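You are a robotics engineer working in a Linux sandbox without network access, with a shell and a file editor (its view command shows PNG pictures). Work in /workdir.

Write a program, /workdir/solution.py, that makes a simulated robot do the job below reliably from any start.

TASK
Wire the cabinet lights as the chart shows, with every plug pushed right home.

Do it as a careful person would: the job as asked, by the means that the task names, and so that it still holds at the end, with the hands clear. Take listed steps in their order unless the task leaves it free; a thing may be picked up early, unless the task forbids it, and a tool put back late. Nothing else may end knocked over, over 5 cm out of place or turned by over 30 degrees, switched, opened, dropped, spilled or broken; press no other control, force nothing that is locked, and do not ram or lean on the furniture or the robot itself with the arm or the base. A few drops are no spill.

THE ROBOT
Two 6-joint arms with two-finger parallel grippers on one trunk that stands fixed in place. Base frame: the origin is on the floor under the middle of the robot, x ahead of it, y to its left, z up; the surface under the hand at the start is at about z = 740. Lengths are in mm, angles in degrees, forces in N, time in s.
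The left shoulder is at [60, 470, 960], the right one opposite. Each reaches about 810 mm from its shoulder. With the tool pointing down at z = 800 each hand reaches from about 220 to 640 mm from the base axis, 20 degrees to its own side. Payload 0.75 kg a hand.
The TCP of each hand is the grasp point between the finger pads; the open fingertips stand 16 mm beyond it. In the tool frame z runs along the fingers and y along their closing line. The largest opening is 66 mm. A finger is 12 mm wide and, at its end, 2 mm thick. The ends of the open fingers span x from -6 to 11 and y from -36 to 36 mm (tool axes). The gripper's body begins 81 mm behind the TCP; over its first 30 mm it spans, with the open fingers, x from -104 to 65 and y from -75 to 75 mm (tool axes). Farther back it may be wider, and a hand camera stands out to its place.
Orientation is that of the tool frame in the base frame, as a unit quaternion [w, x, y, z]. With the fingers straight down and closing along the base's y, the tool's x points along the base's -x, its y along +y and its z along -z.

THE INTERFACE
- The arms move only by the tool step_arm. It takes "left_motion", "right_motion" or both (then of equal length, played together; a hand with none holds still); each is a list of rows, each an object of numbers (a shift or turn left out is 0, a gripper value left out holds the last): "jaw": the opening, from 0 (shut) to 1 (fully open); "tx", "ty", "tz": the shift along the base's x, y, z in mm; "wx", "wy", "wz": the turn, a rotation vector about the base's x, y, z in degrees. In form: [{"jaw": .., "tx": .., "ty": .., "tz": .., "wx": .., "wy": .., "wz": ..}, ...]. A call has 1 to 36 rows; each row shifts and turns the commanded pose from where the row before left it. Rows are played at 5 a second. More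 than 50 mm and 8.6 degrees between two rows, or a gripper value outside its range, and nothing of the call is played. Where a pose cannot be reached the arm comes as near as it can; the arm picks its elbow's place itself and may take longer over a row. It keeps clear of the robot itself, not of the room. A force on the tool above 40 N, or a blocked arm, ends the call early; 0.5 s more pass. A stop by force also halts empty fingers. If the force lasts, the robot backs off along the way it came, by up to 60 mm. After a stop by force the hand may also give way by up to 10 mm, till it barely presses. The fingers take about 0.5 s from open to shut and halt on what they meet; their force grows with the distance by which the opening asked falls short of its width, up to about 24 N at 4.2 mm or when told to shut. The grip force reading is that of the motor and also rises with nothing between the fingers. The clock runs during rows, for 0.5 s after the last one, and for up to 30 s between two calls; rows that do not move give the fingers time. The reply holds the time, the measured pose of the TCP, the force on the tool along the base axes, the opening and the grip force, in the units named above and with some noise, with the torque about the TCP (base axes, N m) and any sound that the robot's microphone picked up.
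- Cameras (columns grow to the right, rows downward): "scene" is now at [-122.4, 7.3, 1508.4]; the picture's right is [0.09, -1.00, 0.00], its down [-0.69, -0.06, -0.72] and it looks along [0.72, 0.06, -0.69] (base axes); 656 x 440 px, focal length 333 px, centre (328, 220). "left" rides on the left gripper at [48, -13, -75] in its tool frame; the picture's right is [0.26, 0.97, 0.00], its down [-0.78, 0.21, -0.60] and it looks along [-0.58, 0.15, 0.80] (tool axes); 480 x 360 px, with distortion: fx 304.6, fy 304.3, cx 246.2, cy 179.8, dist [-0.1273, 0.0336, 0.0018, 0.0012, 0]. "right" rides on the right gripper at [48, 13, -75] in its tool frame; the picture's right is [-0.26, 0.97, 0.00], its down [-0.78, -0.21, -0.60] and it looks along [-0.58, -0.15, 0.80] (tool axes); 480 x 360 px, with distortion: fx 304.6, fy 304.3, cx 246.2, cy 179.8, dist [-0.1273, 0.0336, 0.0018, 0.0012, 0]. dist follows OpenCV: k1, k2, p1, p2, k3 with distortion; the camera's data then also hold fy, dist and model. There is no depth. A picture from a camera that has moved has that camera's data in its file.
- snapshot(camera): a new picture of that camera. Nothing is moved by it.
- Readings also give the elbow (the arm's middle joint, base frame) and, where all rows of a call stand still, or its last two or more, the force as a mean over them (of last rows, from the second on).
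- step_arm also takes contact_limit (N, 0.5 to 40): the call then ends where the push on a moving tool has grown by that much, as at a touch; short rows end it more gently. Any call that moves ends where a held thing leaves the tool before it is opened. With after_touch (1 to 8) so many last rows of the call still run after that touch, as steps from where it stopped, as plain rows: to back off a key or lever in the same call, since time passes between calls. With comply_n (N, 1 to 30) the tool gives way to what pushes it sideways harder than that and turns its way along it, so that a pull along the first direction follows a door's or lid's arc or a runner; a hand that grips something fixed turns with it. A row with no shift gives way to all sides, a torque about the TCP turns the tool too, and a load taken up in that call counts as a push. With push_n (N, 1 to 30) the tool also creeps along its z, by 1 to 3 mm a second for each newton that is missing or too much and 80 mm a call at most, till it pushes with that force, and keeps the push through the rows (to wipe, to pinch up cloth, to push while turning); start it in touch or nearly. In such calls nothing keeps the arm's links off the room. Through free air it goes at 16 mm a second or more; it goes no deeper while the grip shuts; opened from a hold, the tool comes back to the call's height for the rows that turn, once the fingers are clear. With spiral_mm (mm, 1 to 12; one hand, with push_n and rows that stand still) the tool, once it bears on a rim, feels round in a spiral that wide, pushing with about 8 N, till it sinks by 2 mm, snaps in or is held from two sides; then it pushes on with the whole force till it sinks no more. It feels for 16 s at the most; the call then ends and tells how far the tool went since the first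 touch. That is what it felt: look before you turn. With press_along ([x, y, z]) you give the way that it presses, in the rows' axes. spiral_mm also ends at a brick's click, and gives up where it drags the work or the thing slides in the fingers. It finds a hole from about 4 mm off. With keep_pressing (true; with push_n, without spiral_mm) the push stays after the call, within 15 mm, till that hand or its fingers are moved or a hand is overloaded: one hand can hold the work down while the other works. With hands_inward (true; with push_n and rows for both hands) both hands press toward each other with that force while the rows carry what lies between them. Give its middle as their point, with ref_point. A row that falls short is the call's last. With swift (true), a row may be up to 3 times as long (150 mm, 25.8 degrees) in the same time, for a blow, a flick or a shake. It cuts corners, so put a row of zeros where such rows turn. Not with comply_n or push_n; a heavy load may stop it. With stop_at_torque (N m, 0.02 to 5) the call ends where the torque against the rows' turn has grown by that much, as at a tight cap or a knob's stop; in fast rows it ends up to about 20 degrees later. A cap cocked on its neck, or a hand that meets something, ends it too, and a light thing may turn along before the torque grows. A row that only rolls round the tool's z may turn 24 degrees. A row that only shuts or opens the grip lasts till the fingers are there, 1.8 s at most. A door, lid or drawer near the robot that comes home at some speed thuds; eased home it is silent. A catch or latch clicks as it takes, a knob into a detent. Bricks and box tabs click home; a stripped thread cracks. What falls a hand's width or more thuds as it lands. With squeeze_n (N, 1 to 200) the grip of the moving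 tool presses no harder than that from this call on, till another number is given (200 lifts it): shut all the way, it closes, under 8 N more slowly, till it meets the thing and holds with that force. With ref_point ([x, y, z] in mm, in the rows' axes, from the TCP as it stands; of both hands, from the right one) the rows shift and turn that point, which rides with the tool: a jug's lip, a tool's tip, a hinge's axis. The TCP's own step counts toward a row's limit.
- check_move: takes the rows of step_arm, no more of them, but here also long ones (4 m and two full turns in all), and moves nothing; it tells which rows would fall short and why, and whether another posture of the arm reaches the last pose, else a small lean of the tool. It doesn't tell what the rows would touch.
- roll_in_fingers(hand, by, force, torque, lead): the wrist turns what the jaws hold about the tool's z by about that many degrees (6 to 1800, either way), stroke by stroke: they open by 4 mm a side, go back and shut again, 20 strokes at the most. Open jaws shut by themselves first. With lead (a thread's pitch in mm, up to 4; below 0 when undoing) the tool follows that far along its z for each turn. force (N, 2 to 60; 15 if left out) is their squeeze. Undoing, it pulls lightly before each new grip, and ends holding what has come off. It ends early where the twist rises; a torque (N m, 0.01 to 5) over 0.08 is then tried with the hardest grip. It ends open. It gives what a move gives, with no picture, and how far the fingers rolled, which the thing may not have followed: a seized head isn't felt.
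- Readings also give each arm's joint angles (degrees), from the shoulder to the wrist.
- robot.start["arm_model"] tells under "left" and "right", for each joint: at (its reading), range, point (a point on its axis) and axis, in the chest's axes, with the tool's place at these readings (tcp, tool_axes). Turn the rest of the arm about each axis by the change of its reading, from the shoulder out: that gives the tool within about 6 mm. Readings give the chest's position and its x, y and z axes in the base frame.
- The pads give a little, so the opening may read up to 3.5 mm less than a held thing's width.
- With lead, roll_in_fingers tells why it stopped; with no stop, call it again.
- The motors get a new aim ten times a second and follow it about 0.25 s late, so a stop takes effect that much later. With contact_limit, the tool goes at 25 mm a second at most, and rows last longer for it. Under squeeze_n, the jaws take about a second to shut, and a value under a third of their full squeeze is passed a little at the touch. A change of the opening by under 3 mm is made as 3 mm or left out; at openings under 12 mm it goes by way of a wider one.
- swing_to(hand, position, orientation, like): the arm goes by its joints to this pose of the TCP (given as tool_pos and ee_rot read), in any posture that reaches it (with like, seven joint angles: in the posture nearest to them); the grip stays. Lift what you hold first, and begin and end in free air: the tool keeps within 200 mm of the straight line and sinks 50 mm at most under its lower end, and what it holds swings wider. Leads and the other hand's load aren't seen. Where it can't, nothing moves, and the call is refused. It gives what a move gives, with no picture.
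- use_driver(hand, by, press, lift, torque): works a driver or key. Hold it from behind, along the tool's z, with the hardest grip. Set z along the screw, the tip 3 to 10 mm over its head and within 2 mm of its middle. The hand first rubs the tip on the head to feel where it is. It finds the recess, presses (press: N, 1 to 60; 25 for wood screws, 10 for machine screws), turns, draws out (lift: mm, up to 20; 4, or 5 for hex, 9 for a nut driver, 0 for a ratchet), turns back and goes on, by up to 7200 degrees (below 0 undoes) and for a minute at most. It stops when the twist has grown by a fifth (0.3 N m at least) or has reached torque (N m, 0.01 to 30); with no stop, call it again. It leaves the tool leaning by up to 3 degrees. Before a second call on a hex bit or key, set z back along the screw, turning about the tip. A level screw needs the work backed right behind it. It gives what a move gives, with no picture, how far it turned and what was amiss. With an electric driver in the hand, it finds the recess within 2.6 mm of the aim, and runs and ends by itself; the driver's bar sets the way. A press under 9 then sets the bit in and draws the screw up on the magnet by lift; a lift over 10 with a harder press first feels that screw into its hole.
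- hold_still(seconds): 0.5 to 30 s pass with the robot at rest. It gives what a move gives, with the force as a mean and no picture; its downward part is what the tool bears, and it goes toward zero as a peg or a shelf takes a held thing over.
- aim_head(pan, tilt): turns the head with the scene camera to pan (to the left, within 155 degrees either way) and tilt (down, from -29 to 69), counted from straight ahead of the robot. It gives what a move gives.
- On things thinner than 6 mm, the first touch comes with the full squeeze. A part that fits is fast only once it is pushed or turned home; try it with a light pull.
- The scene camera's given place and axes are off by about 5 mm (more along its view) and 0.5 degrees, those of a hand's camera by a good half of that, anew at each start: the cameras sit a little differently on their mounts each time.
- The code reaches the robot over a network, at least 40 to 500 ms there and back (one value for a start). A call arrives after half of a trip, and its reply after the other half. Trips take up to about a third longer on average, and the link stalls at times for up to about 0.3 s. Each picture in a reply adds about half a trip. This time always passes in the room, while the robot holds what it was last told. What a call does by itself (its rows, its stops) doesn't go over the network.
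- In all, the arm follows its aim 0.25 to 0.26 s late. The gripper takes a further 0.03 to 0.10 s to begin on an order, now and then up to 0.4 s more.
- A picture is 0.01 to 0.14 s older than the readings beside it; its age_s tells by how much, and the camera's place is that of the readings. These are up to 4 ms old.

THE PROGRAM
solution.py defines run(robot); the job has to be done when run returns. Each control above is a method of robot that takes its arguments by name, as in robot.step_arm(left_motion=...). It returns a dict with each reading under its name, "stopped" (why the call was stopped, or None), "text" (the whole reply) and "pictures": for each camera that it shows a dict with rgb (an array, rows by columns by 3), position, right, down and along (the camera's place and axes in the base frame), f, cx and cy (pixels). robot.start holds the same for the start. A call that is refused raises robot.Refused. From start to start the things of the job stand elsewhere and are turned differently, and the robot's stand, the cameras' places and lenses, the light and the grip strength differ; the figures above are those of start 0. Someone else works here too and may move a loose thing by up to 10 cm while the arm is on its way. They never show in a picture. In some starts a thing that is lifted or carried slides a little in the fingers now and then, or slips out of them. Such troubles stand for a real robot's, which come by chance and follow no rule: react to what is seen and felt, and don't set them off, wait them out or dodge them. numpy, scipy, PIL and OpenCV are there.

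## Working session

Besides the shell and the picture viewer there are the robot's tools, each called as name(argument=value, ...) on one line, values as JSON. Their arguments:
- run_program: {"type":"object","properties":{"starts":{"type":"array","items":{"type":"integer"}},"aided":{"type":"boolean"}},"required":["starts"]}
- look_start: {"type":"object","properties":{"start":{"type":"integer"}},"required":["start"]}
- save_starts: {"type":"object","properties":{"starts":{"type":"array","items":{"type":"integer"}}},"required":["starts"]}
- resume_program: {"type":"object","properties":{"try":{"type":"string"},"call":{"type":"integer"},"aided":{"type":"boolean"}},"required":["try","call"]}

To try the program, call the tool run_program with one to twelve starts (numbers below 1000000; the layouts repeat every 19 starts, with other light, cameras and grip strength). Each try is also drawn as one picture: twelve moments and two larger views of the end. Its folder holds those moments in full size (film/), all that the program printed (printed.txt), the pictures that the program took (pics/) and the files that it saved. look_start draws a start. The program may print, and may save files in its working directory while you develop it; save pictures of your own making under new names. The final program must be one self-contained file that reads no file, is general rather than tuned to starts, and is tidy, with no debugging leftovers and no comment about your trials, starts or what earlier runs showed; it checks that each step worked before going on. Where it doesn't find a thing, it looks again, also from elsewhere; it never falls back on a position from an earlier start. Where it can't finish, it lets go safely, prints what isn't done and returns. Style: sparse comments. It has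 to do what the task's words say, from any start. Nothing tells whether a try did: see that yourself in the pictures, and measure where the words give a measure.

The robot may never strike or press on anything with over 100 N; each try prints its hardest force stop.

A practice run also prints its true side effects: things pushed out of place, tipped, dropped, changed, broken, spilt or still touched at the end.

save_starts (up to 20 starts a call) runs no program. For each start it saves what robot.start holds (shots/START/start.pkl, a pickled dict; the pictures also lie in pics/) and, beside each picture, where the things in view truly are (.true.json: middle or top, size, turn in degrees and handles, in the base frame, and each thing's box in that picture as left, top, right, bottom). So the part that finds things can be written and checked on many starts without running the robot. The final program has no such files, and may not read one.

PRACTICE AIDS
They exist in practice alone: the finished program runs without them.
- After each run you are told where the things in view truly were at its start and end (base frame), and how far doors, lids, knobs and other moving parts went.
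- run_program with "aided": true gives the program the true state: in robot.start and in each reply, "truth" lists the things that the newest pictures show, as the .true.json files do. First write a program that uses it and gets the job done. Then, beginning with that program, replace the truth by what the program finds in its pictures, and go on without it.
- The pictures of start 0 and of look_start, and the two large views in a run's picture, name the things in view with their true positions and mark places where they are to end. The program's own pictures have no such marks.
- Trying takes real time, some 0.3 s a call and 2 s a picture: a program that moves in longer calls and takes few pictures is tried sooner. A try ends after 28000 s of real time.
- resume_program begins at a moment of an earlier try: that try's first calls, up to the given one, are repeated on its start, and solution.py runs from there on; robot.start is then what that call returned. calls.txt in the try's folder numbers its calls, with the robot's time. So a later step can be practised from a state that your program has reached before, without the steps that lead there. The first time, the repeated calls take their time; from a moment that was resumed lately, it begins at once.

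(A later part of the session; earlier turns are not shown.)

run_program(starts=[0,3,9,17,24,33], aided=true)

```text
start 0: the program ran to its end; ended at 995 s after 696 calls; force stops 2, the hardest at 52 N; side effects: cl white4 b is still touched; cl white4 lead is still touched; picture: runs/009_start0/film.png
truly, at the start (base frame, mm): black lead middle [463.0, 350.0, 761.0]; black plug middle [562.0, 390.0, 764.0], turned -90.0 degrees; black plug middle [562.0, 310.0, 764.0], turned -90.0 degrees; black lead middle [463.0, 205.0, 761.0]; black plug middle [562.0, 245.0, 764.0], turned -90.0 degrees; black plug middle [562.0, 165.0, 764.0], turned -90.0 degrees; white lead middle [463.0, 60.0, 761.0]; white plug middle [554.0, 100.0, 764.0], turned -90.0 degrees; white plug middle [554.0, 20.0, 764.0], turned -90.0 degrees; white lead middle [463.0, -85.0, 761.0]; white plug middle [554.0, -45.0, 764.0], turned -90.0 degrees; white plug middle [554.0, -125.0, 764.0], turned -90.0 degrees; white lead middle [463.0, -230.0, 761.0]; white plug middle [554.0, -190.0, 764.0], turned -90.0 degrees; white plug middle [554.0, -270.0, 764.0], turned -90.0 degrees; light panel middle [403.0, 60.0, 762.0], turned -90.0 degrees
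truly, at the end (base frame, mm): black lead middle [288.0, 368.0, 772.0]; black plug middle [299.0, 416.0, 769.0], turned 71.0 degrees; black plug middle [303.0, 333.0, 771.0], turned -101.0 degrees; black lead middle [250.0, 263.0, 769.0]; black plug middle [298.0, 299.0, 771.0], turned -102.0 degrees; black plug middle [265.0, 141.0, 771.0], turned 78.0 degrees; white lead middle [260.0, 196.0, 777.0]; white plug middle [268.0, 226.0, 771.0], turned -102.0 degrees; white plug middle [250.0, 109.0, 771.0], turned 78.0 degrees; white lead middle [220.0, -8.0, 778.0]; white plug middle [243.0, 76.0, 771.0], turned 78.0 degrees; white plug middle [219.0, -40.0, 771.0], turned -102.0 degrees; white lead middle [241.0, -139.0, 783.0]; white plug middle [246.0, -34.0, 794.0], turned 125.0 degrees; orange t-shirt middle [438.0, 599.0, 784.0], its own corners (two of the hem, then the upper outer ends) [[429.0, 692.0, 743.0], [456.0, 588.0, 742.0], [309.0, 679.0, 752.0], [497.0, 667.0, 741.0]], the middle of its top edge [406.0, 497.0, 747.0], 11% lying open; light panel middle [332.0, 141.0, 762.0], turned -102.0 degrees
no plug shows between the fingers
no plug shows between the fingers
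the plug does not go home
the plug lies askew in the fingers
the plug does not go home
the plug lies askew in the fingers
the plug lies askew in the fingers
no plug shows between the fingers
the boxes are not to be seen
the boxes are not to be seen
the boxes are not to be seen
the boxes are not to be seen
the boxes are not to be seen
the boxes are not to be seen
the boxes are not to be seen
the boxes are not to be seen
the boxes are not to be seen
the plug does not go home
the boxes are not to be seen
Not plugged home: driver OUT, switch OUT, lamp A, splitter C, lamp C

start 3: the program ran to its end; ended at 471 s after 362 calls; force stops 0; side effects: none; picture: runs/009_start3/film.png
truly, at the start (base frame, mm): black lead middle [413.0, 250.0, 761.0]; black plug middle [512.0, 290.0, 764.0], turned -90.0 degrees; black plug middle [512.0, 210.0, 764.0], turned -90.0 degrees; black lead middle [413.0, 105.0, 761.0]; black plug middle [512.0, 145.0, 764.0], turned -90.0 degrees; black plug middle [512.0, 65.0, 764.0], turned -90.0 degrees; white lead middle [413.0, -40.0, 761.0]; white plug middle [504.0, 0.0, 764.0], turned -90.0 degrees; white plug middle [504.0, -80.0, 764.0], turned -90.0 degrees; white lead middle [413.0, -185.0, 761.0]; white plug middle [504.0, -145.0, 764.0], turned -90.0 degrees; white plug middle [504.0, -225.0, 764.0], turned -90.0 degrees; white lead middle [413.0, -330.0, 761.0]; white plug middle [504.0, -290.0, 764.0], turned -90.0 degrees; white plug middle [504.0, -370.0, 764.0], turned -90.0 degrees; light panel middle [353.0, -40.0, 762.0], turned -90.0 degrees
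truly, at the end (base frame, mm): black lead middle [257.0, 253.0, 774.0]; black plug middle [400.0, 214.0, 771.0], turned -115.0 degrees; black plug middle [251.0, 220.0, 765.0], turned -91.0 degrees; black lead middle [413.0, 105.0, 761.0]; black plug middle [512.0, 145.0, 764.0], turned -90.0 degrees; black plug middle [512.0, 65.0, 764.0], turned -90.0 degrees; white lead middle [413.0, -40.0, 761.0]; white plug middle [504.0, 0.0, 764.0], turned -90.0 degrees; white plug middle [504.0, -80.0, 764.0], turned -90.0 degrees; white lead middle [413.0, -185.0, 761.0]; white plug middle [504.0, -145.0, 764.0], turned -90.0 degrees; white plug middle [504.0, -225.0, 764.0], turned -90.0 degrees; white lead middle [413.0, -330.0, 761.0]; white plug middle [504.0, -290.0, 764.0], turned -90.0 degrees; white plug middle [504.0, -370.0, 764.0], turned -90.0 degrees; orange t-shirt middle [388.0, 498.0, 784.0], its own corners (two of the hem, then the upper outer ends) [[380.0, 592.0, 743.0], [406.0, 488.0, 742.0], [259.0, 579.0, 752.0], [447.0, 567.0, 741.0]], the middle of its top edge [356.0, 388.0, 745.0], 12% lying open
the left hand was stopped on its way
the left hand was stopped on its way
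the left hand was stopped on its way
the left hand was stopped on its way
the left hand was stopped on its way
the left hand was stopped on its way
the left hand was stopped on its way
the left hand was stopped on its way
the left hand was stopped on its way
the left hand was stopped on its way
the left hand was stopped on its way
the left hand was stopped on its way
Not plugged home: driver OUT, switch IN, switch OUT, splitter IN, lamp A, splitter A, splitter B, lamp B, splitter C, lamp C

start 9: the program ran to its end; ended at 1331 s after 848 calls; force stops 5, the hardest at 40 N; side effects: crew shirt was pushed out of place; cl white3 lead is still touched; picture: runs/009_start9/film.png
truly, at the start (base frame, mm): black lead middle [513.0, 300.0, 761.0]; black plug middle [612.0, 340.0, 764.0], turned -90.0 degrees; black plug middle [612.0, 260.0, 764.0], turned -90.0 degrees; black lead middle [513.0, 155.0, 761.0]; black plug middle [612.0, 195.0, 764.0], turned -90.0 degrees; black plug middle [612.0, 115.0, 764.0], turned -90.0 degrees; white lead middle [513.0, 10.0, 761.0]; white plug middle [604.0, 50.0, 764.0], turned -90.0 degrees; white plug middle [604.0, -30.0, 764.0], turned -90.0 degrees; white lead middle [513.0, -135.0, 761.0]; white plug middle [604.0, -95.0, 764.0], turned -90.0 degrees; white plug middle [604.0, -175.0, 764.0], turned -90.0 degrees; white lead middle [513.0, -280.0, 761.0]; white plug middle [604.0, -240.0, 764.0], turned -90.0 degrees; white plug middle [604.0, -320.0, 764.0], turned -90.0 degrees; light panel middle [453.0, 10.0, 762.0], turned -90.0 degrees
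truly, at the end (base frame, mm): black lead middle [286.0, 483.0, 767.0]; black plug middle [370.0, 470.0, 771.0], turned -107.0 degrees; black plug middle [347.0, 395.0, 771.0], turned -107.0 degrees; black lead middle [320.0, 312.0, 781.0]; black plug middle [338.0, 362.0, 771.0], turned -107.0 degrees; black plug middle [290.0, 207.0, 771.0], turned 73.0 degrees; white lead middle [278.0, 268.0, 777.0]; white plug middle [306.0, 290.0, 771.0], turned 55.0 degrees; white plug middle [262.0, 180.0, 768.0], turned 75.0 degrees; white lead middle [214.0, 103.0, 764.0]; white plug middle [262.0, 145.0, 771.0], turned -107.0 degrees; white plug middle [228.0, 31.0, 771.0], turned -106.0 degrees; white lead middle [241.0, -72.0, 780.0]; white plug middle [261.0, 30.0, 791.0], turned 117.0 degrees; orange t-shirt middle [511.0, 615.0, 784.0], its own corners (two of the hem, then the upper outer ends) [[513.0, 706.0, 743.0], [527.0, 599.0, 742.0], [353.0, 677.0, 750.0], [578.0, 667.0, 741.0]], the middle of its top edge [467.0, 548.0, 746.0], 11% lying open; light panel middle [358.0, 201.0, 762.0], turned -107.0 degrees
the left hand was stopped on its way
the socket is not to be seen
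the plug lies askew in the fingers
the plug does not go home
the plug does not go home
the plug lies askew in the fingers
no plug shows between the fingers
the right hand was stopped on its way
the right hand was stopped on its way
the right hand was stopped on its way
the light panel is not to be seen
the light panel is not to be seen
the light panel is not to be seen
the light panel is not to be seen
the light panel is not to be seen
the light panel is not to be seen
the light panel is not to be seen
the light panel is not to be seen
the light panel is not to be seen
the light panel is not to be seen
the light panel is not to be seen
the light panel is not to be seen
the light panel is not to be seen
the light panel is not to be seen
Not plugged home: driver OUT, switch IN, switch OUT, splitter IN, lamp A, splitter A, splitter B, splitter C

start 17: the program ran to its end; ended at 1420 s after 914 calls; force stops 2, the hardest at 40 N; side effects: none; picture: runs/009_start17/film.png
truly, at the start (base frame, mm): black lead middle [513.0, 450.0, 761.0]; black plug middle [612.0, 490.0, 764.0], turned -90.0 degrees; black plug middle [612.0, 410.0, 764.0], turned -90.0 degrees; black lead middle [513.0, 305.0, 761.0]; black plug middle [612.0, 345.0, 764.0], turned -90.0 degrees; black plug middle [612.0, 265.0, 764.0], turned -90.0 degrees; white lead middle [513.0, 160.0, 761.0]; white lead middle [513.0, 15.0, 761.0]; white lead middle [513.0, -130.0, 761.0]; white plug middle [604.0, -90.0, 764.0], turned -90.0 degrees; white plug middle [604.0, -170.0, 764.0], turned -90.0 degrees; light panel middle [453.0, 160.0, 762.0], turned -90.0 degrees; rubber mallet middle [640.0, -423.0, 889.0], turned 90.0 degrees
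truly, at the end (base frame, mm): black lead middle [268.0, 488.0, 764.0]; black plug middle [370.0, 496.0, 771.0], turned -105.0 degrees; black plug middle [350.0, 420.0, 771.0], turned -105.0 degrees; black lead middle [300.0, 338.0, 768.0]; black plug middle [341.0, 388.0, 771.0], turned -105.0 degrees; black plug middle [300.0, 231.0, 771.0], turned 75.0 degrees; white lead middle [261.0, 225.0, 772.0]; white plug middle [313.0, 314.0, 771.0], turned 75.0 degrees; white plug middle [283.0, 200.0, 771.0], turned -105.0 degrees; white lead middle [252.0, 143.0, 773.0]; white plug middle [274.0, 167.0, 771.0], turned -105.0 degrees; white plug middle [244.0, 53.0, 771.0], turned 76.0 degrees; white lead middle [263.0, -54.0, 771.0]; white plug middle [278.0, 44.0, 790.0], turned 132.0 degrees; light panel middle [367.0, 228.0, 762.0], turned -105.0 degrees; orange t-shirt middle [487.0, 698.0, 784.0], its own corners (two of the hem, then the upper outer ends) [[479.0, 792.0, 743.0], [506.0, 688.0, 742.0], [358.0, 779.0, 752.0], [547.0, 767.0, 741.0]], the middle of its top edge [455.0, 588.0, 745.0], 12% lying open
the left hand was stopped on its way
the plug lies askew in the fingers
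the panel cannot be held
the right hand was stopped on its way
the right hand was stopped on its way
the right hand was stopped on its way
the light panel is not to be seen
the light panel is not to be seen
the light panel is not to be seen
the light panel is not to be seen
the light panel is not to be seen
the light panel is not to be seen
the light panel is not to be seen
the light panel is not to be seen
the light panel is not to be seen
the light panel is not to be seen
the light panel is not to be seen
the light panel is not to be seen
the light panel is not to be seen
the light panel is not to be seen
the light panel is not to be seen
the light panel is not to be seen
the light panel is not to be seen
the light panel is not to be seen
Not plugged home: driver OUT, switch IN, switch OUT, splitter IN, lamp A, splitter A, splitter B, lamp B, splitter C, lamp C

start 24: the program ran to its end; ended at 1524 s after 767 calls; force stops 3, the hardest at 46 N; side effects: none; picture: runs/009_start24/film.png
truly, at the start (base frame, mm): black lead middle [413.0, 300.0, 761.0]; black plug middle [512.0, 340.0, 764.0], turned -90.0 degrees; black plug middle [512.0, 260.0, 764.0], turned -90.0 degrees; black lead middle [413.0, 155.0, 761.0]; black plug middle [512.0, 195.0, 764.0], turned -90.0 degrees; black plug middle [512.0, 115.0, 764.0], turned -90.0 degrees; white lead middle [413.0, 10.0, 761.0]; white plug middle [504.0, 50.0, 764.0], turned -90.0 degrees; white plug middle [504.0, -30.0, 764.0], turned -90.0 degrees; white lead middle [413.0, -135.0, 761.0]; white plug middle [504.0, -95.0, 764.0], turned -90.0 degrees; white plug middle [504.0, -175.0, 764.0], turned -90.0 degrees; white lead middle [413.0, -280.0, 761.0]; white plug middle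 [504.0, -240.0, 764.0], turned -90.0 degrees; white plug middle [504.0, -320.0, 764.0], turned -90.0 degrees; light panel middle [353.0, 10.0, 762.0], turned -90.0 degrees
truly, at the end (base frame, mm): black lead middle [228.0, 269.0, 770.0]; black plug middle [296.0, 272.0, 771.0], turned -91.0 degrees; black plug middle [295.0, 194.0, 771.0], turned -91.0 degrees; black lead middle [273.0, 106.0, 771.0]; black plug middle [295.0, 160.0, 771.0], turned -90.0 degrees; black plug middle [294.0, -2.0, 771.0], turned 89.0 degrees; white lead middle [272.0, -12.0, 776.0]; white plug middle [284.0, 82.0, 771.0], turned 89.0 degrees; white plug middle [285.0, -36.0, 771.0], turned -91.0 degrees; white lead middle [219.0, -144.0, 769.0]; white plug middle [285.0, -70.0, 771.0], turned -91.0 degrees; white plug middle [283.0, -188.0, 771.0], turned -90.0 degrees; white lead middle [303.0, -209.0, 776.0]; white plug middle [282.0, -288.0, 771.0], turned -91.0 degrees; white plug middle [245.0, -133.0, 767.0], turned 111.0 degrees; orange t-shirt middle [388.0, 548.0, 784.0], its own corners (two of the hem, then the upper outer ends) [[380.0, 642.0, 743.0], [406.0, 538.0, 742.0], [259.0, 629.0, 752.0], [447.0, 617.0, 741.0]], the middle of its top edge [356.0, 438.0, 745.0], 12% lying open
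the fingers do not hold the plug
the fingers do not hold the plug
the fingers do not hold the plug
the fingers do not hold the plug
the fingers do not hold the plug
the plug lies askew in the fingers
the plug lies askew in the fingers
the plug is out of reach
the right hand was stopped on its way
the fingers do not hold the plug
the plug is not where it was
the plug is not where it was
the plug is not where it was
no loose white plug is to be seen
the plug is out of reach
the right hand was stopped on its way
the fingers do not hold the plug
the plug lies askew in the fingers
Not plugged home: lamp A, splitter C

start 33: the program ran to its end; ended at 1187 s after 588 calls; force stops 1, the hardest at 40 N; side effects: none; picture: runs/009_start33/film.png
truly, at the start (base frame, mm): black lead middle [510.0, 420.0, 761.0]; black plug middle [609.0, 460.0, 764.0], turned -90.0 degrees; black plug middle [609.0, 380.0, 764.0], turned -90.0 degrees; black lead middle [509.0, 275.0, 761.0]; black plug middle [608.0, 315.0, 764.0], turned -90.0 degrees; black plug middle [608.0, 235.0, 764.0], turned -90.0 degrees; white lead middle [508.0, 130.0, 761.0]; white lead middle [508.0, -15.0, 761.0]; white lead middle [507.0, -160.0, 761.0]; white plug middle [598.0, -200.0, 764.0], turned -90.0 degrees; rubber mallet middle [640.0, -473.0, 889.0], turned 90.0 degrees; light panel middle [448.0, 131.0, 762.0], turned -90.0 degrees
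truly, at the end (base frame, mm): black lead middle [288.0, 356.0, 764.0]; black plug middle [385.0, 393.0, 771.0], turned -91.0 degrees; black plug middle [385.0, 315.0, 771.0], turned -90.0 degrees; black lead middle [361.0, 230.0, 773.0]; black plug middle [384.0, 281.0, 771.0], turned -90.0 degrees; black plug middle [383.0, 119.0, 771.0], turned 89.0 degrees; white lead middle [368.0, 171.0, 778.0]; white plug middle [373.0, 204.0, 772.0], turned -91.0 degrees; white plug middle [375.0, 85.0, 771.0], turned 89.0 degrees; white lead middle [406.0, -67.0, 778.0]; white plug middle [373.0, 21.0, 767.0], turned 156.0 degrees; white plug middle [373.0, -67.0, 771.0], turned -89.0 degrees; white lead middle [507.0, -162.0, 761.0]; white plug middle [599.0, -119.0, 764.0], turned -88.0 degrees; white plug middle [597.0, -199.0, 764.0], turned -90.0 degrees; rubber mallet middle [640.0, -473.0, 889.0], turned 90.0 degrees
the plug lies askew in the fingers
the plug is not where it was
the plug is out of reach
the plug is out of reach
the plug is not where it was
the plug is not where it was
the plug is not where it was
the fingers do not hold the plug
the plug is not where it was
the plug is not where it was
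the fingers do not hold the plug
the right hand was stopped on its way
the plug lies askew in the fingers
Not plugged home: switch OUT, lamp A, splitter B, splitter C, lamp C
```

```bash
cd /workdir; tail -qn1 runs/009_*/trace.txt; cat > tr.sh <<'E'
#!/bin/bash
# tr.sh run from to [level]
awk -v a=$2 -v b=$3 '{n=substr($1,2)+0} n>=a && n<=b' /workdir/runs/$1/trace.txt | grep -v "^\[[0-9 ]*\] \{${4:-7}\}" | cut -c1-${5:-210}
E
chmod +x tr.sh; ./tr.sh 009_start17 0 2000 3 150 | grep -v 'let_go\|^.* plugs\|carry_over done\|hold_panel done\|enter done\|depth\|light panel is not' | head -70
```

```text
[696 995] END real 1835 cpu 114
[914 1419] END real 2069 cpu 224
[767 1524] END real 2147 cpu 323
[362 471] END real 671 cpu 45
[588 1187] END real 1802 cpu 321
[848 1331] END real 3023 cpu 250
[9 19] FIND ('black', ['driver OUT', 'switch IN'], None) [210.3 239.9   6.5] h0 d-0 switch IN
[20 36] grasp left 4 11.8 scale 1.010 [-2.5  0.4 10.5] [213.9 241.4   5. ] h-0 d0 | err [ 1.9  3.4 -2. ] true d0
[47 76] push_home done
[52 87] FIND ('black', ['driver OUT'], 'switch IN') [104.  267.1   9.8] h8 d18 driver OUT
[65 105] grasp left 4 11.8 scale 1.000 [-0.2  0.  10.3] [101.5 264.   17.6] h9 d19 | err [-0.2 -1.6  2.3] true d18
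[105 155] push_home done
[110 166] FIND ('black', ['switch OUT', 'splitter IN'], None) [211.3 174.5   5.8] h0 d-1 switch OUT
[122 185] grasp left 4 11.8 scale 1.011 [-1.8  0.4 10.4] [213.4 175.1   5.5] h0 d0 | err [ 0.4  1.2 -1.5] true d0
[155 228] push_home done
[160 240] FIND ('black', ['splitter IN'], 'switch OUT') [153.4 107.    6.5] h-36 d-0 splitter IN
[173 258] grasp left 4 11.8 scale 1.010 [ 0.2  0.6 10.2] [153.  103.3   5.7] h-35 d-0 | err [ 1.1 -0.5 -1.3] true d-1
[194 291] push_home done
[199 301] FIND ('white', ['lamp A', 'splitter A'], None) [210.7 -50.1   6.5] h0 d-0 splitter A
[211 318] grasp left 24 11.8 scale 1.000 [-1.9  0.  15.7] [212.9 -48.4   6.6] h1 d-2 | err [-0.1 -0.4 -0.4] true d0
[216 326] bring_nearer done
[218 328] FIND ('white', ['lamp A', 'splitter A'], None) [203.4 -46.9   6.5] h5 d-0 splitter A
[230 346] grasp left 16 11.8 scale 0.992 [-0.5 -0.1 12. ] [204.1 -49.8   7. ] h4 d-0 | err [-1.9 -0.6 -0. ] true d0
[262 385] push_home done
[267 395] FIND ('white', ['lamp A'], 'splitter A') [172.1  34.6   6.5] h34 d-0 lamp A
[281 415] grasp left 4 11.8 scale 0.970 [ 0.5  0.  12.9] [176.9  29.8   7.4] h35 d0 | err [-0.5 -1.   0.4] true d0
[332 472] enter TROUBLE the left hand was stopped on its way
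[332 472] connect TROUBLE the left hand was stopped on its way
[342 490] FIND ('white', ['lamp A'], 'splitter A') [-38.7  63.1  11. ] h72 d2 lamp A
[353 507] grasp left 4 11.8 scale 1.000 [-1.3 -0.  11.7] [-40.2  63.1   7.7] h71 d2 | err [-0.6 -2.   0.6] true d-1
[403 566] look TROUBLE the plug lies askew in the fingers
[403 566] push_home TROUBLE the plug lies askew in the fingers
[403 566] connect TROUBLE the plug lies askew in the fingers
[409 579] FIND ('white', ['splitter B', 'lamp B'], None) [ 208.8 -115.6    6.5] h1 d-0 splitter B
[418 594] grasp left 36 11.8 scale 1.000 [-3.6 -0.2 14.8] [ 211.7 -116.9    6.6] h2 d3 | err [-2.3 -0.8 -0.5] true d0
[423 603] bring_nearer done
[425 606] FIND ('white', ['splitter B', 'lamp B'], None) [173.4 -96.5   6.5] h-9 d-0 splitter B
[439 626] grasp left 16 11.8 scale 0.970 [ 8.3 -0.  15.5] [ 172.3 -100.1    8.9] h-9 d-0 | err [-2.8 -0.4  1.9] true d0
[492 687] push_home done
[497 697] FIND ('white', ['lamp B'], 'splitter B') [ 166.5 -188.     6.5] h-39 d-0 lamp B
[507 714] grasp left 28 11.8 scale 1.000 [-1.  -0.1 13.7] [ 168.7 -187.4    6. ] h-37 d-2 | err [-0.7  0.4 -0.9] true d0
[512 723] bring_nearer done
[514 726] FIND ('white', ['lamp B'], 'splitter B') [ 111.  -160.7    6.5] h-70 d-0 lamp B
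[528 749] grasp left 14 11.8 scale 1.018 [-1.3  0.2 11.9] [ 114.7 -160.5    5.9] h-70 d0 | err [-0.6 -1.3 -1.1] true d0
[534 759] hold_panel TROUBLE the panel cannot be held
[534 759] connect TROUBLE the panel cannot be held
[543 777] FIND ('white', ['lamp B'], 'splitter B') [ -58.1 -228.5    6.5] h-48 d0 lamp B
[554 795] grasp right 4 11.8 scale 0.986 [-3.5 -0.1 10.5] [ -56.6 -228.4    5.7] h-48 d0 | err [ 1.7 -1.9 -1.3] true d0
[579 828] push_home done
[584 839] FIND ('white', ['splitter C', 'lamp C'], None) [ 211.5 -340.     6.5] h1 d-0 lamp C
[598 859] grasp right 14 11.8 scale 0.976 [ 5.9  0.5 10. ] [ 211.7 -339.9    8.6] h-0 d0 | err [-0.3 -1.   1.6] true d0
[633 906] push_home done
[638 918] FIND ('white', ['splitter C'], 'lamp C') [ 162.4 -253.9    6.5] h38 d-0 splitter C
[646 932] grasp right 12 11.8 scale 1.016 [ 0.6  0.1 11.2] [ 164.2 -254.3    5.4] h38 d-0 | err [ 1.7 -1.1 -1.5] true d0
[647 936] carry_over TROUBLE the right hand was stopped on its way
[647 936] connect TROUBLE the right hand was stopped on its way
[651 942] FIND ('white', ['splitter C'], 'lamp C') [  56.6 -198.2   31.1] h45 d-0 splitter C
[662 963] grasp right 4 11.8 scale 0.990 [-0.3 -0.  10.3] [  54.4 -196.    31. ] h45 d0 | err [ 1.8 -1.5 -2. ] true d0
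[663 966] carry_over TROUBLE the right hand was stopped on its way
[663 966] connect TROUBLE the right hand was stopped on its way
[667 972] FIND ('white', ['splitter C'], 'lamp C') [  78.  -203.2   31.3] h29 d27 splitter C
[678 991] grasp right 28 11.8 scale 1.000 [-2.5 -0.  11.6] [  80.3 -203.2   30.4] h29 d22 | err [ 50.9 -22.3  -0.3] true d23
[679 995] carry_over TROUBLE the right hand was stopped on its way
[679 995] connect TROUBLE the right hand was stopped on its way
[683 1001] FIND ('white', ['splitter C'], 'lamp C') [  60.6 -198.3   31.1] h29 d-0 splitter C
[693 1020] grasp right 4 11.8 scale 1.004 [ 0.5 -0.1 10.3] [  61.4 -198.4   31. ] h28 d0 | err [ 52.2 -24.4  -2. ] true d0
[914 1419] END real 2069 cpu 224
```

View /workdir/runs/009_start17/film.png

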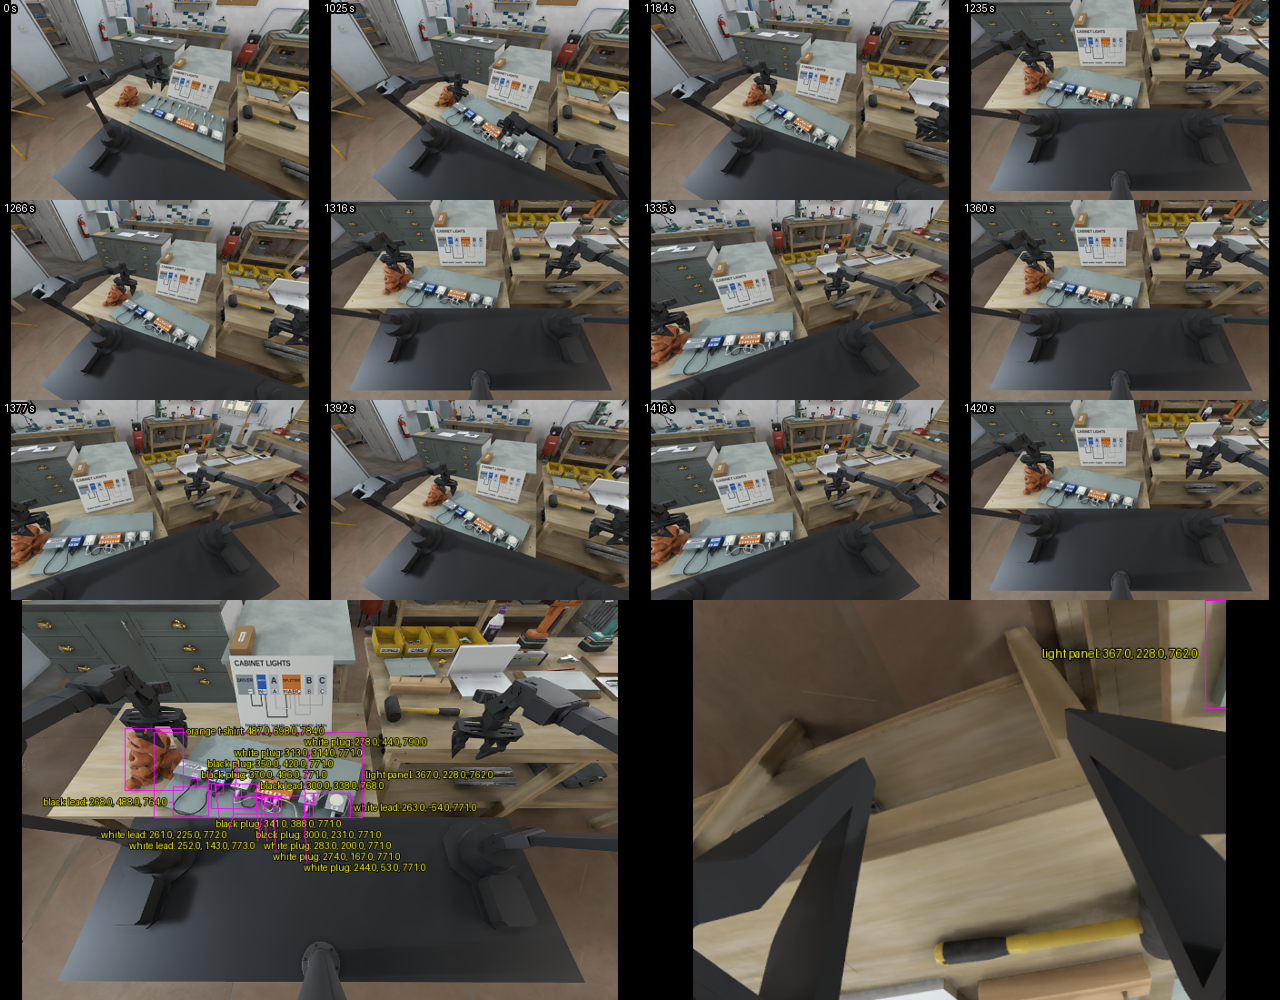

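```bash
cd /workdir && ls && wc -l src/*.py && cat src/a_geometry.py src/c_arm.py
```

```text
an1.py
build.sh
core.py
dev.py
devhook.py
draw.py
exp1.py
exp2.py
exp3.py
exp4.py
finger.pkl
fit2.py
fitfinger.py
fitmodel.py
k1.py
k2.py
k3.py
k4.py
k5.py
k6.py
logwrap.py
mont.py
pics
plot.py
replay.py
runs
set7.pkl
shots
solution.py
src
src_v1
start0
startviews.pkl
t1.py
tr.sh
v
views4.pkl
vw.py
y1.py
y10.py
y11.py
y12.py
y13.py
y2.py
y3.py
y4.py
y5.py
y6.py
y7.py
y8.py
y9.py
z1.py
z2.py
z3.py
z4.py
z5.py
z6.py
z7.py
   84 src/a_geometry.py
  331 src/b_vision.py
  208 src/c_arm.py
  195 src/d_find.py
  491 src/e_task.py
 1309 total
"""Wire the cabinet lights: carry each plug over the boxes and push it home in its socket.

All planning is done in the panel frame: x points into the sockets from the boxes' front faces,
y runs along the row of boxes to the left, z is up from the panel. Lengths in mm, angles in degrees.
"""
from collections import namedtuple

import cv2
import numpy as np
from scipy.spatial.transform import Rotation

# name: middle, width, colour
BOXES = {
    "driver": (280, 130, (135, 150, 170)),
    "switch": (155, 70, (30, 80, 190)),
    "lamp A": (60, 70, (170, 175, 185)),
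    "splitter": (-75, 140, (215, 120, 45)),
    "lamp B": (-210, 70, (170, 175, 185)),
    "lamp C": (-310, 70, (170, 175, 185)),
}
SOCKETS = {
    "driver OUT": 250, "switch IN": 172, "switch OUT": 138, "splitter IN": -24,
    "lamp A": 60, "splitter A": -58, "splitter B": -92, "lamp B": -210, "splitter C": -126, "lamp C": -310,
}
CHART = [
    ("black", "driver OUT", "switch IN"),
    ("black", "switch OUT", "splitter IN"),
    ("white", "lamp A", "splitter A"),
    ("white", "splitter B", "lamp B"),
    ("white", "splitter C", "lamp C"),
]
SOCKET_KIND = {name: kind for kind, *names in CHART for name in names}
BOX_DEPTH, BOX_HEIGHT, SOCKET_Z = 71.7, 24.6, 12.0
PANEL_X, PANEL_Y, PANEL_Z, TABLE_Z = (-135, 260), (-372, 352), 758.0, -18.0
PINS = {"black": (3.175, 30.0), "white": (1.75, 14.0)}
BODY_LENGTH, BODY_WIDTH, BOOT_LENGTH, CABLE_LENGTH = 26.0, 13.0, 10.0, 300.0
X, Y, Z = np.eye(3)


class Trouble(Exception):
    """A step that could not be done."""


def unit(v):
    return v / np.maximum(np.linalg.norm(v, axis=-1, keepdims=True), 1e-9)


def turn(vector):
    return Rotation.from_rotvec(vector, degrees=True).as_matrix()


def pose(position=(0, 0, 0), rotation=np.eye(3)):
    matrix = np.eye(4)
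    matrix[:3, :3], matrix[:3, 3] = rotation, position
    return matrix


def inverse(matrix):
    return pose(-matrix[:3, :3].T @ matrix[:3, 3], matrix[:3, :3].T)


def carry(matrix, points):
    return np.asarray(points, float) @ matrix[:3, :3].T + matrix[:3, 3]


def nudged(matrix, step):
    """The pose shifted by step[:3] and turned about its own origin by step[3:], both in the outer axes."""
    return pose(matrix[:3, 3] + step[:3], turn(step[3:]) @ matrix[:3, :3])


def offset(start, end):
    twist = Rotation.from_matrix(end[:3, :3] @ start[:3, :3].T).as_rotvec(degrees=True)
    return np.r_[end[:3, 3] - start[:3, 3], twist]


def hand_pose(position, pitch=0.0, yaw=0.0):
    """Fingers down, then leaning forward by pitch, then turned by yaw."""
    return pose(position, turn(yaw * Z) @ turn(-pitch * Y) @ np.diag([-1.0, 1.0, -1.0]))


def heading(matrix):
    return np.degrees(np.arctan2(matrix[1, 0], matrix[0, 0]))


ROW_KEYS = ("tx", "ty", "tz", "wx", "wy", "wz")
JOINTS = [0, 1, 3, 4, 5, 6]
FULL_OPENING = 66.0


def read_pose(reply, side):
    w, x, y, z = reply[side + "_ee_rot"]
    return pose(reply[side + "_tool_pos"], Rotation.from_quat([x, y, z, w]).as_matrix())


class Arm:
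    """One arm with its camera. It learns from the pictures where the hand truly is, and moves it against friction."""

    def __init__(self, robot, side, base):
        self.robot, self.side, self.base = robot, side, base
        self.sign = 1 if side == "left" else -1
        self.model = robot.start["arm_model"][side]
        self.reply = robot.start
        self.mount = None
        # Errors of the readings: six joint offsets, then a pose error that wanders as the arm moves.
        self.errors = np.zeros(12)
        self.doubt = np.diag(np.repeat([0.7, 3.0, 0.0, 0.0], 3) ** 2)
        self.last_fix = None
        # Each joint stays put until its aim is a band away; slack is where the aim stands within that band.
        self.band = np.array([0.2, 0.75, 0.27, 0.12, 0.14, 0.12])
        self.slack = np.zeros(6)

    @property
    def chest(self):
        return self.base @ pose(self.robot.start["chest position"], np.array(self.robot.start["chest axes"]).T)

    @property
    def shoulder(self):
        return carry(self.chest, self.model["point"][1])

    @property
    def reading(self):
        return self.base @ read_pose(self.reply, self.side)

    @property
    def angles(self):
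        return np.array(self.reply[self.side + "_joint angles"])[JOINTS]

    @property
    def opening(self):
        return self.reply[self.side + "_opening"]

    @property
    def force(self):
        return self.base[:3, :3] @ self.reply.get(self.side + "_mean force", self.reply[self.side + "_ft_force"])

    @property
    def pose(self):
        return nudged(self.reading, self.error_map() @ self.errors)

    def chain(self, angles):
        """The tool's pose at these joint angles, and its motion for one degree of each joint."""
        frame, axes, points = self.chest, [], []
        for joint, angle in zip(JOINTS, angles):
            axis, point = unit(np.array(self.model["axis"][joint])), np.array(self.model["point"][joint])
            axes.append(frame[:3, :3] @ axis)
            points.append(carry(frame, point))
            rotation = turn(axis * (angle - self.model["at"][joint]))
            frame = frame @ pose(point - rotation @ point, rotation)
        tool = frame @ pose(self.model["tcp"], Rotation.from_matrix(np.array(self.model["tool_axes"]).T).as_matrix())
        return tool, np.c_[np.radians(np.cross(axes, tool[:3, 3] - np.array(points))), axes].T

    @property
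    def jacobian(self):
        return self.chain(self.angles)[1]

    def error_map(self):
        return np.c_[self.jacobian, np.eye(6)]

    def stretch(self, goal):
        """How far the wrist would be from the shoulder with the hand at the goal."""
        wrist = carry(nudged(goal, -self.error_map() @ self.errors), -200 * Z)
        return np.linalg.norm(wrist - self.shoulder)

    def play(self, steps, opening=None, rest=2, **options):
        """Play rows of pose steps, given in the panel's axes."""
        before, jacobian = self.angles, self.jacobian
        to_base = self.base[:3, :3].T
        rows = [dict(zip(ROW_KEYS, map(float, np.r_[to_base @ step[:3], to_base @ step[3:]]))) for step in steps]
        rows += [{"tx": 0.0} for _ in range(rest)]
        if opening is not None:
            rows[0]["jaw"] = float(opening / FULL_OPENING)
        self.reply = self.robot.step_arm(**{self.side + "_motion": rows}, **options)
        moved = self.angles - before
        asked = np.linalg.lstsq((jacobian + self.jacobian) / 2, sum(steps, np.zeros(6)), rcond=1e-3)[0]
        slack = np.where(abs(moved) > 0.25, self.band * np.sign(moved), self.slack + asked - moved)
        self.slack = np.clip(slack, -self.band, self.band)
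        return self.reply

    def steps_for(self, change, pace=30.0):
        count = int(max(1, np.ceil(np.linalg.norm(change[:3]) / pace), np.ceil(np.linalg.norm(change[3:]) / 6)))
        return [change / count] * count

    def take_up(self, change):
        """The extra step that brings each joint's aim to the edge of its band, ready for this motion."""
        jacobian = self.jacobian
        wanted = np.linalg.lstsq(jacobian, change, rcond=1e-3)[0]
        edge = np.where(abs(wanted) > 0.02, self.band * np.sign(wanted), self.slack)
        return jacobian @ (edge - self.slack)

    def move(self, *goals, opening=None, pace=30.0, **options):
        """Move through these poses."""
        legs = [offset(start, end) for start, end in zip((self.pose, *goals), goals)]
        steps = [step for leg in legs for step in self.steps_for(leg, pace)]
        steps[0] = steps[0] + self.take_up(legs[0])
        for first in range(0, len(steps), 32):
            self.play(steps[first:first + 32], opening, 1, **options)
            if self.reply["stopped"]:
                raise Trouble(f"the {self.side} hand was stopped on its way")

    def travel(self, goal, height, **options):
        """Rise to the height, cross over and sink to the goal."""
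        start = self.pose
        over = [pose((*place[:2, 3], max(place[2, 3], height)), place[:3, :3]) for place in (start, goal)]
        self.move(*over[int(start[2, 3] > height - 5):], *[goal] * int(goal[2, 3] < height), **options)

    def settle(self, goal, within, opening=None):
        """Move until the hand is at the goal."""
        for _ in range(4):
            self.move(goal, opening=opening)
            miss = offset(self.pose, goal)
            if np.linalg.norm(miss[:3]) < within and np.linalg.norm(miss[3:]) < within:
                break

    def press(self, direction, force, rows, **options):
        direction = self.base[:3, :3].T @ unit(direction)
        return self.play([], None, rows, push_n=force, press_along=direction.tolist(), **options)

    def rebase(self, base):
        """Take the panel's new place, to be confirmed by the next fix."""
        self.base = base
        self.doubt[6:, 6:] += np.diag(np.repeat([5.0, 0.7], 3) ** 2)

    def jaws(self, opening, rest=5, **options):
        return self.play([], opening, rest, **options)

    def look(self):
        view = View(self.robot.snapshot(camera=self.side)["pictures"][self.side])
        return self.register(view)

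    def register(self, view):
        if self.mount is None:
            self.mount = self.find_mount(view)
        hide_fingers(view, self.mount, self.opening)
        view.camera = self.pose @ self.mount
        return view

    def find_mount(self, view):
        """The camera's true place on the gripper, from where the open fingers show in its picture."""
        given = inverse(read_pose(self.reply, self.side)) @ view.camera
        outline = finger_outline(self.opening)
        fit = fit_outline(view, lambda _: outline, lambda shift: inverse(pose(shift) @ given),
                          np.eye(3) * 16.0, reach=24, spans=(10, 7, 5, 3, 2, 2))
        if fit.share < 0.5:
            raise Trouble(f"the {self.side} camera does not show its fingers")
        return pose(fit.values) @ given

    def fix(self, view, wide=False):
        """Correct the hand's pose by the boxes in the view; tells whether they were recognised."""
        doubt = self.doubt.copy()
        if wide:
            doubt[6:, 6:] += np.diag(np.repeat([12.0, 1.5], 3) ** 2)
        elif self.last_fix is None:
            return False
        else:
            travel = offset(self.last_fix, self.reading)
            way = np.linalg.norm(travel[:3]) / 100 + np.linalg.norm(travel[3:]) / 12
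            doubt[6:, 6:] += np.diag(np.repeat([0.7 + 1.2 * way, 0.15 + 0.4 * way], 3) ** 2)
        mapping, guess = self.error_map(), self.pose
        prior = mapping @ doubt @ mapping.T

        def place(error):
            return inverse(nudged(guess, error) @ self.mount)

        if wide:
            start = offset(guess, match_row(view, 50, np.arange(-9, 9.1, 1.5))[0] @ inverse(self.mount))
            fit = fit_outline(view, panel_outline, place, prior, 4, start, spans=(8, 6, 5, 4, 3, 3, 2, 2))
        else:
            fit = fit_outline(view, panel_outline, place, prior, reach=12)
        if fit.support < (80 if wide else 15) or fit.share < 0.55:
            return False
        gain = doubt @ mapping.T @ np.linalg.inv(prior)
        self.errors = self.errors + gain @ fit.values
        self.errors[6:] += offset(self.pose, nudged(guess, fit.values))
        self.doubt = doubt - gain @ (prior - fit.covariance) @ gain.T
        self.last_fix = self.reading
        view.camera = self.pose @ self.mount
        return True


def find_panel(picture):
    """The robot's base in the panel frame, from a picture of the scene camera, or None."""
    view = View(picture)
    given = view.camera
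    view.camera = pose((-380, 0, -PANEL_Z)) @ given
    camera, likeness = match_row(view, 300, np.arange(-24, 25, 2.0))
    if likeness < 0.35:
        return None
    view.camera = camera
    view.camera, _ = match_row(view, 20, np.arange(-1.5, 1.6, 0.25))
    return view.camera @ inverse(given)
```

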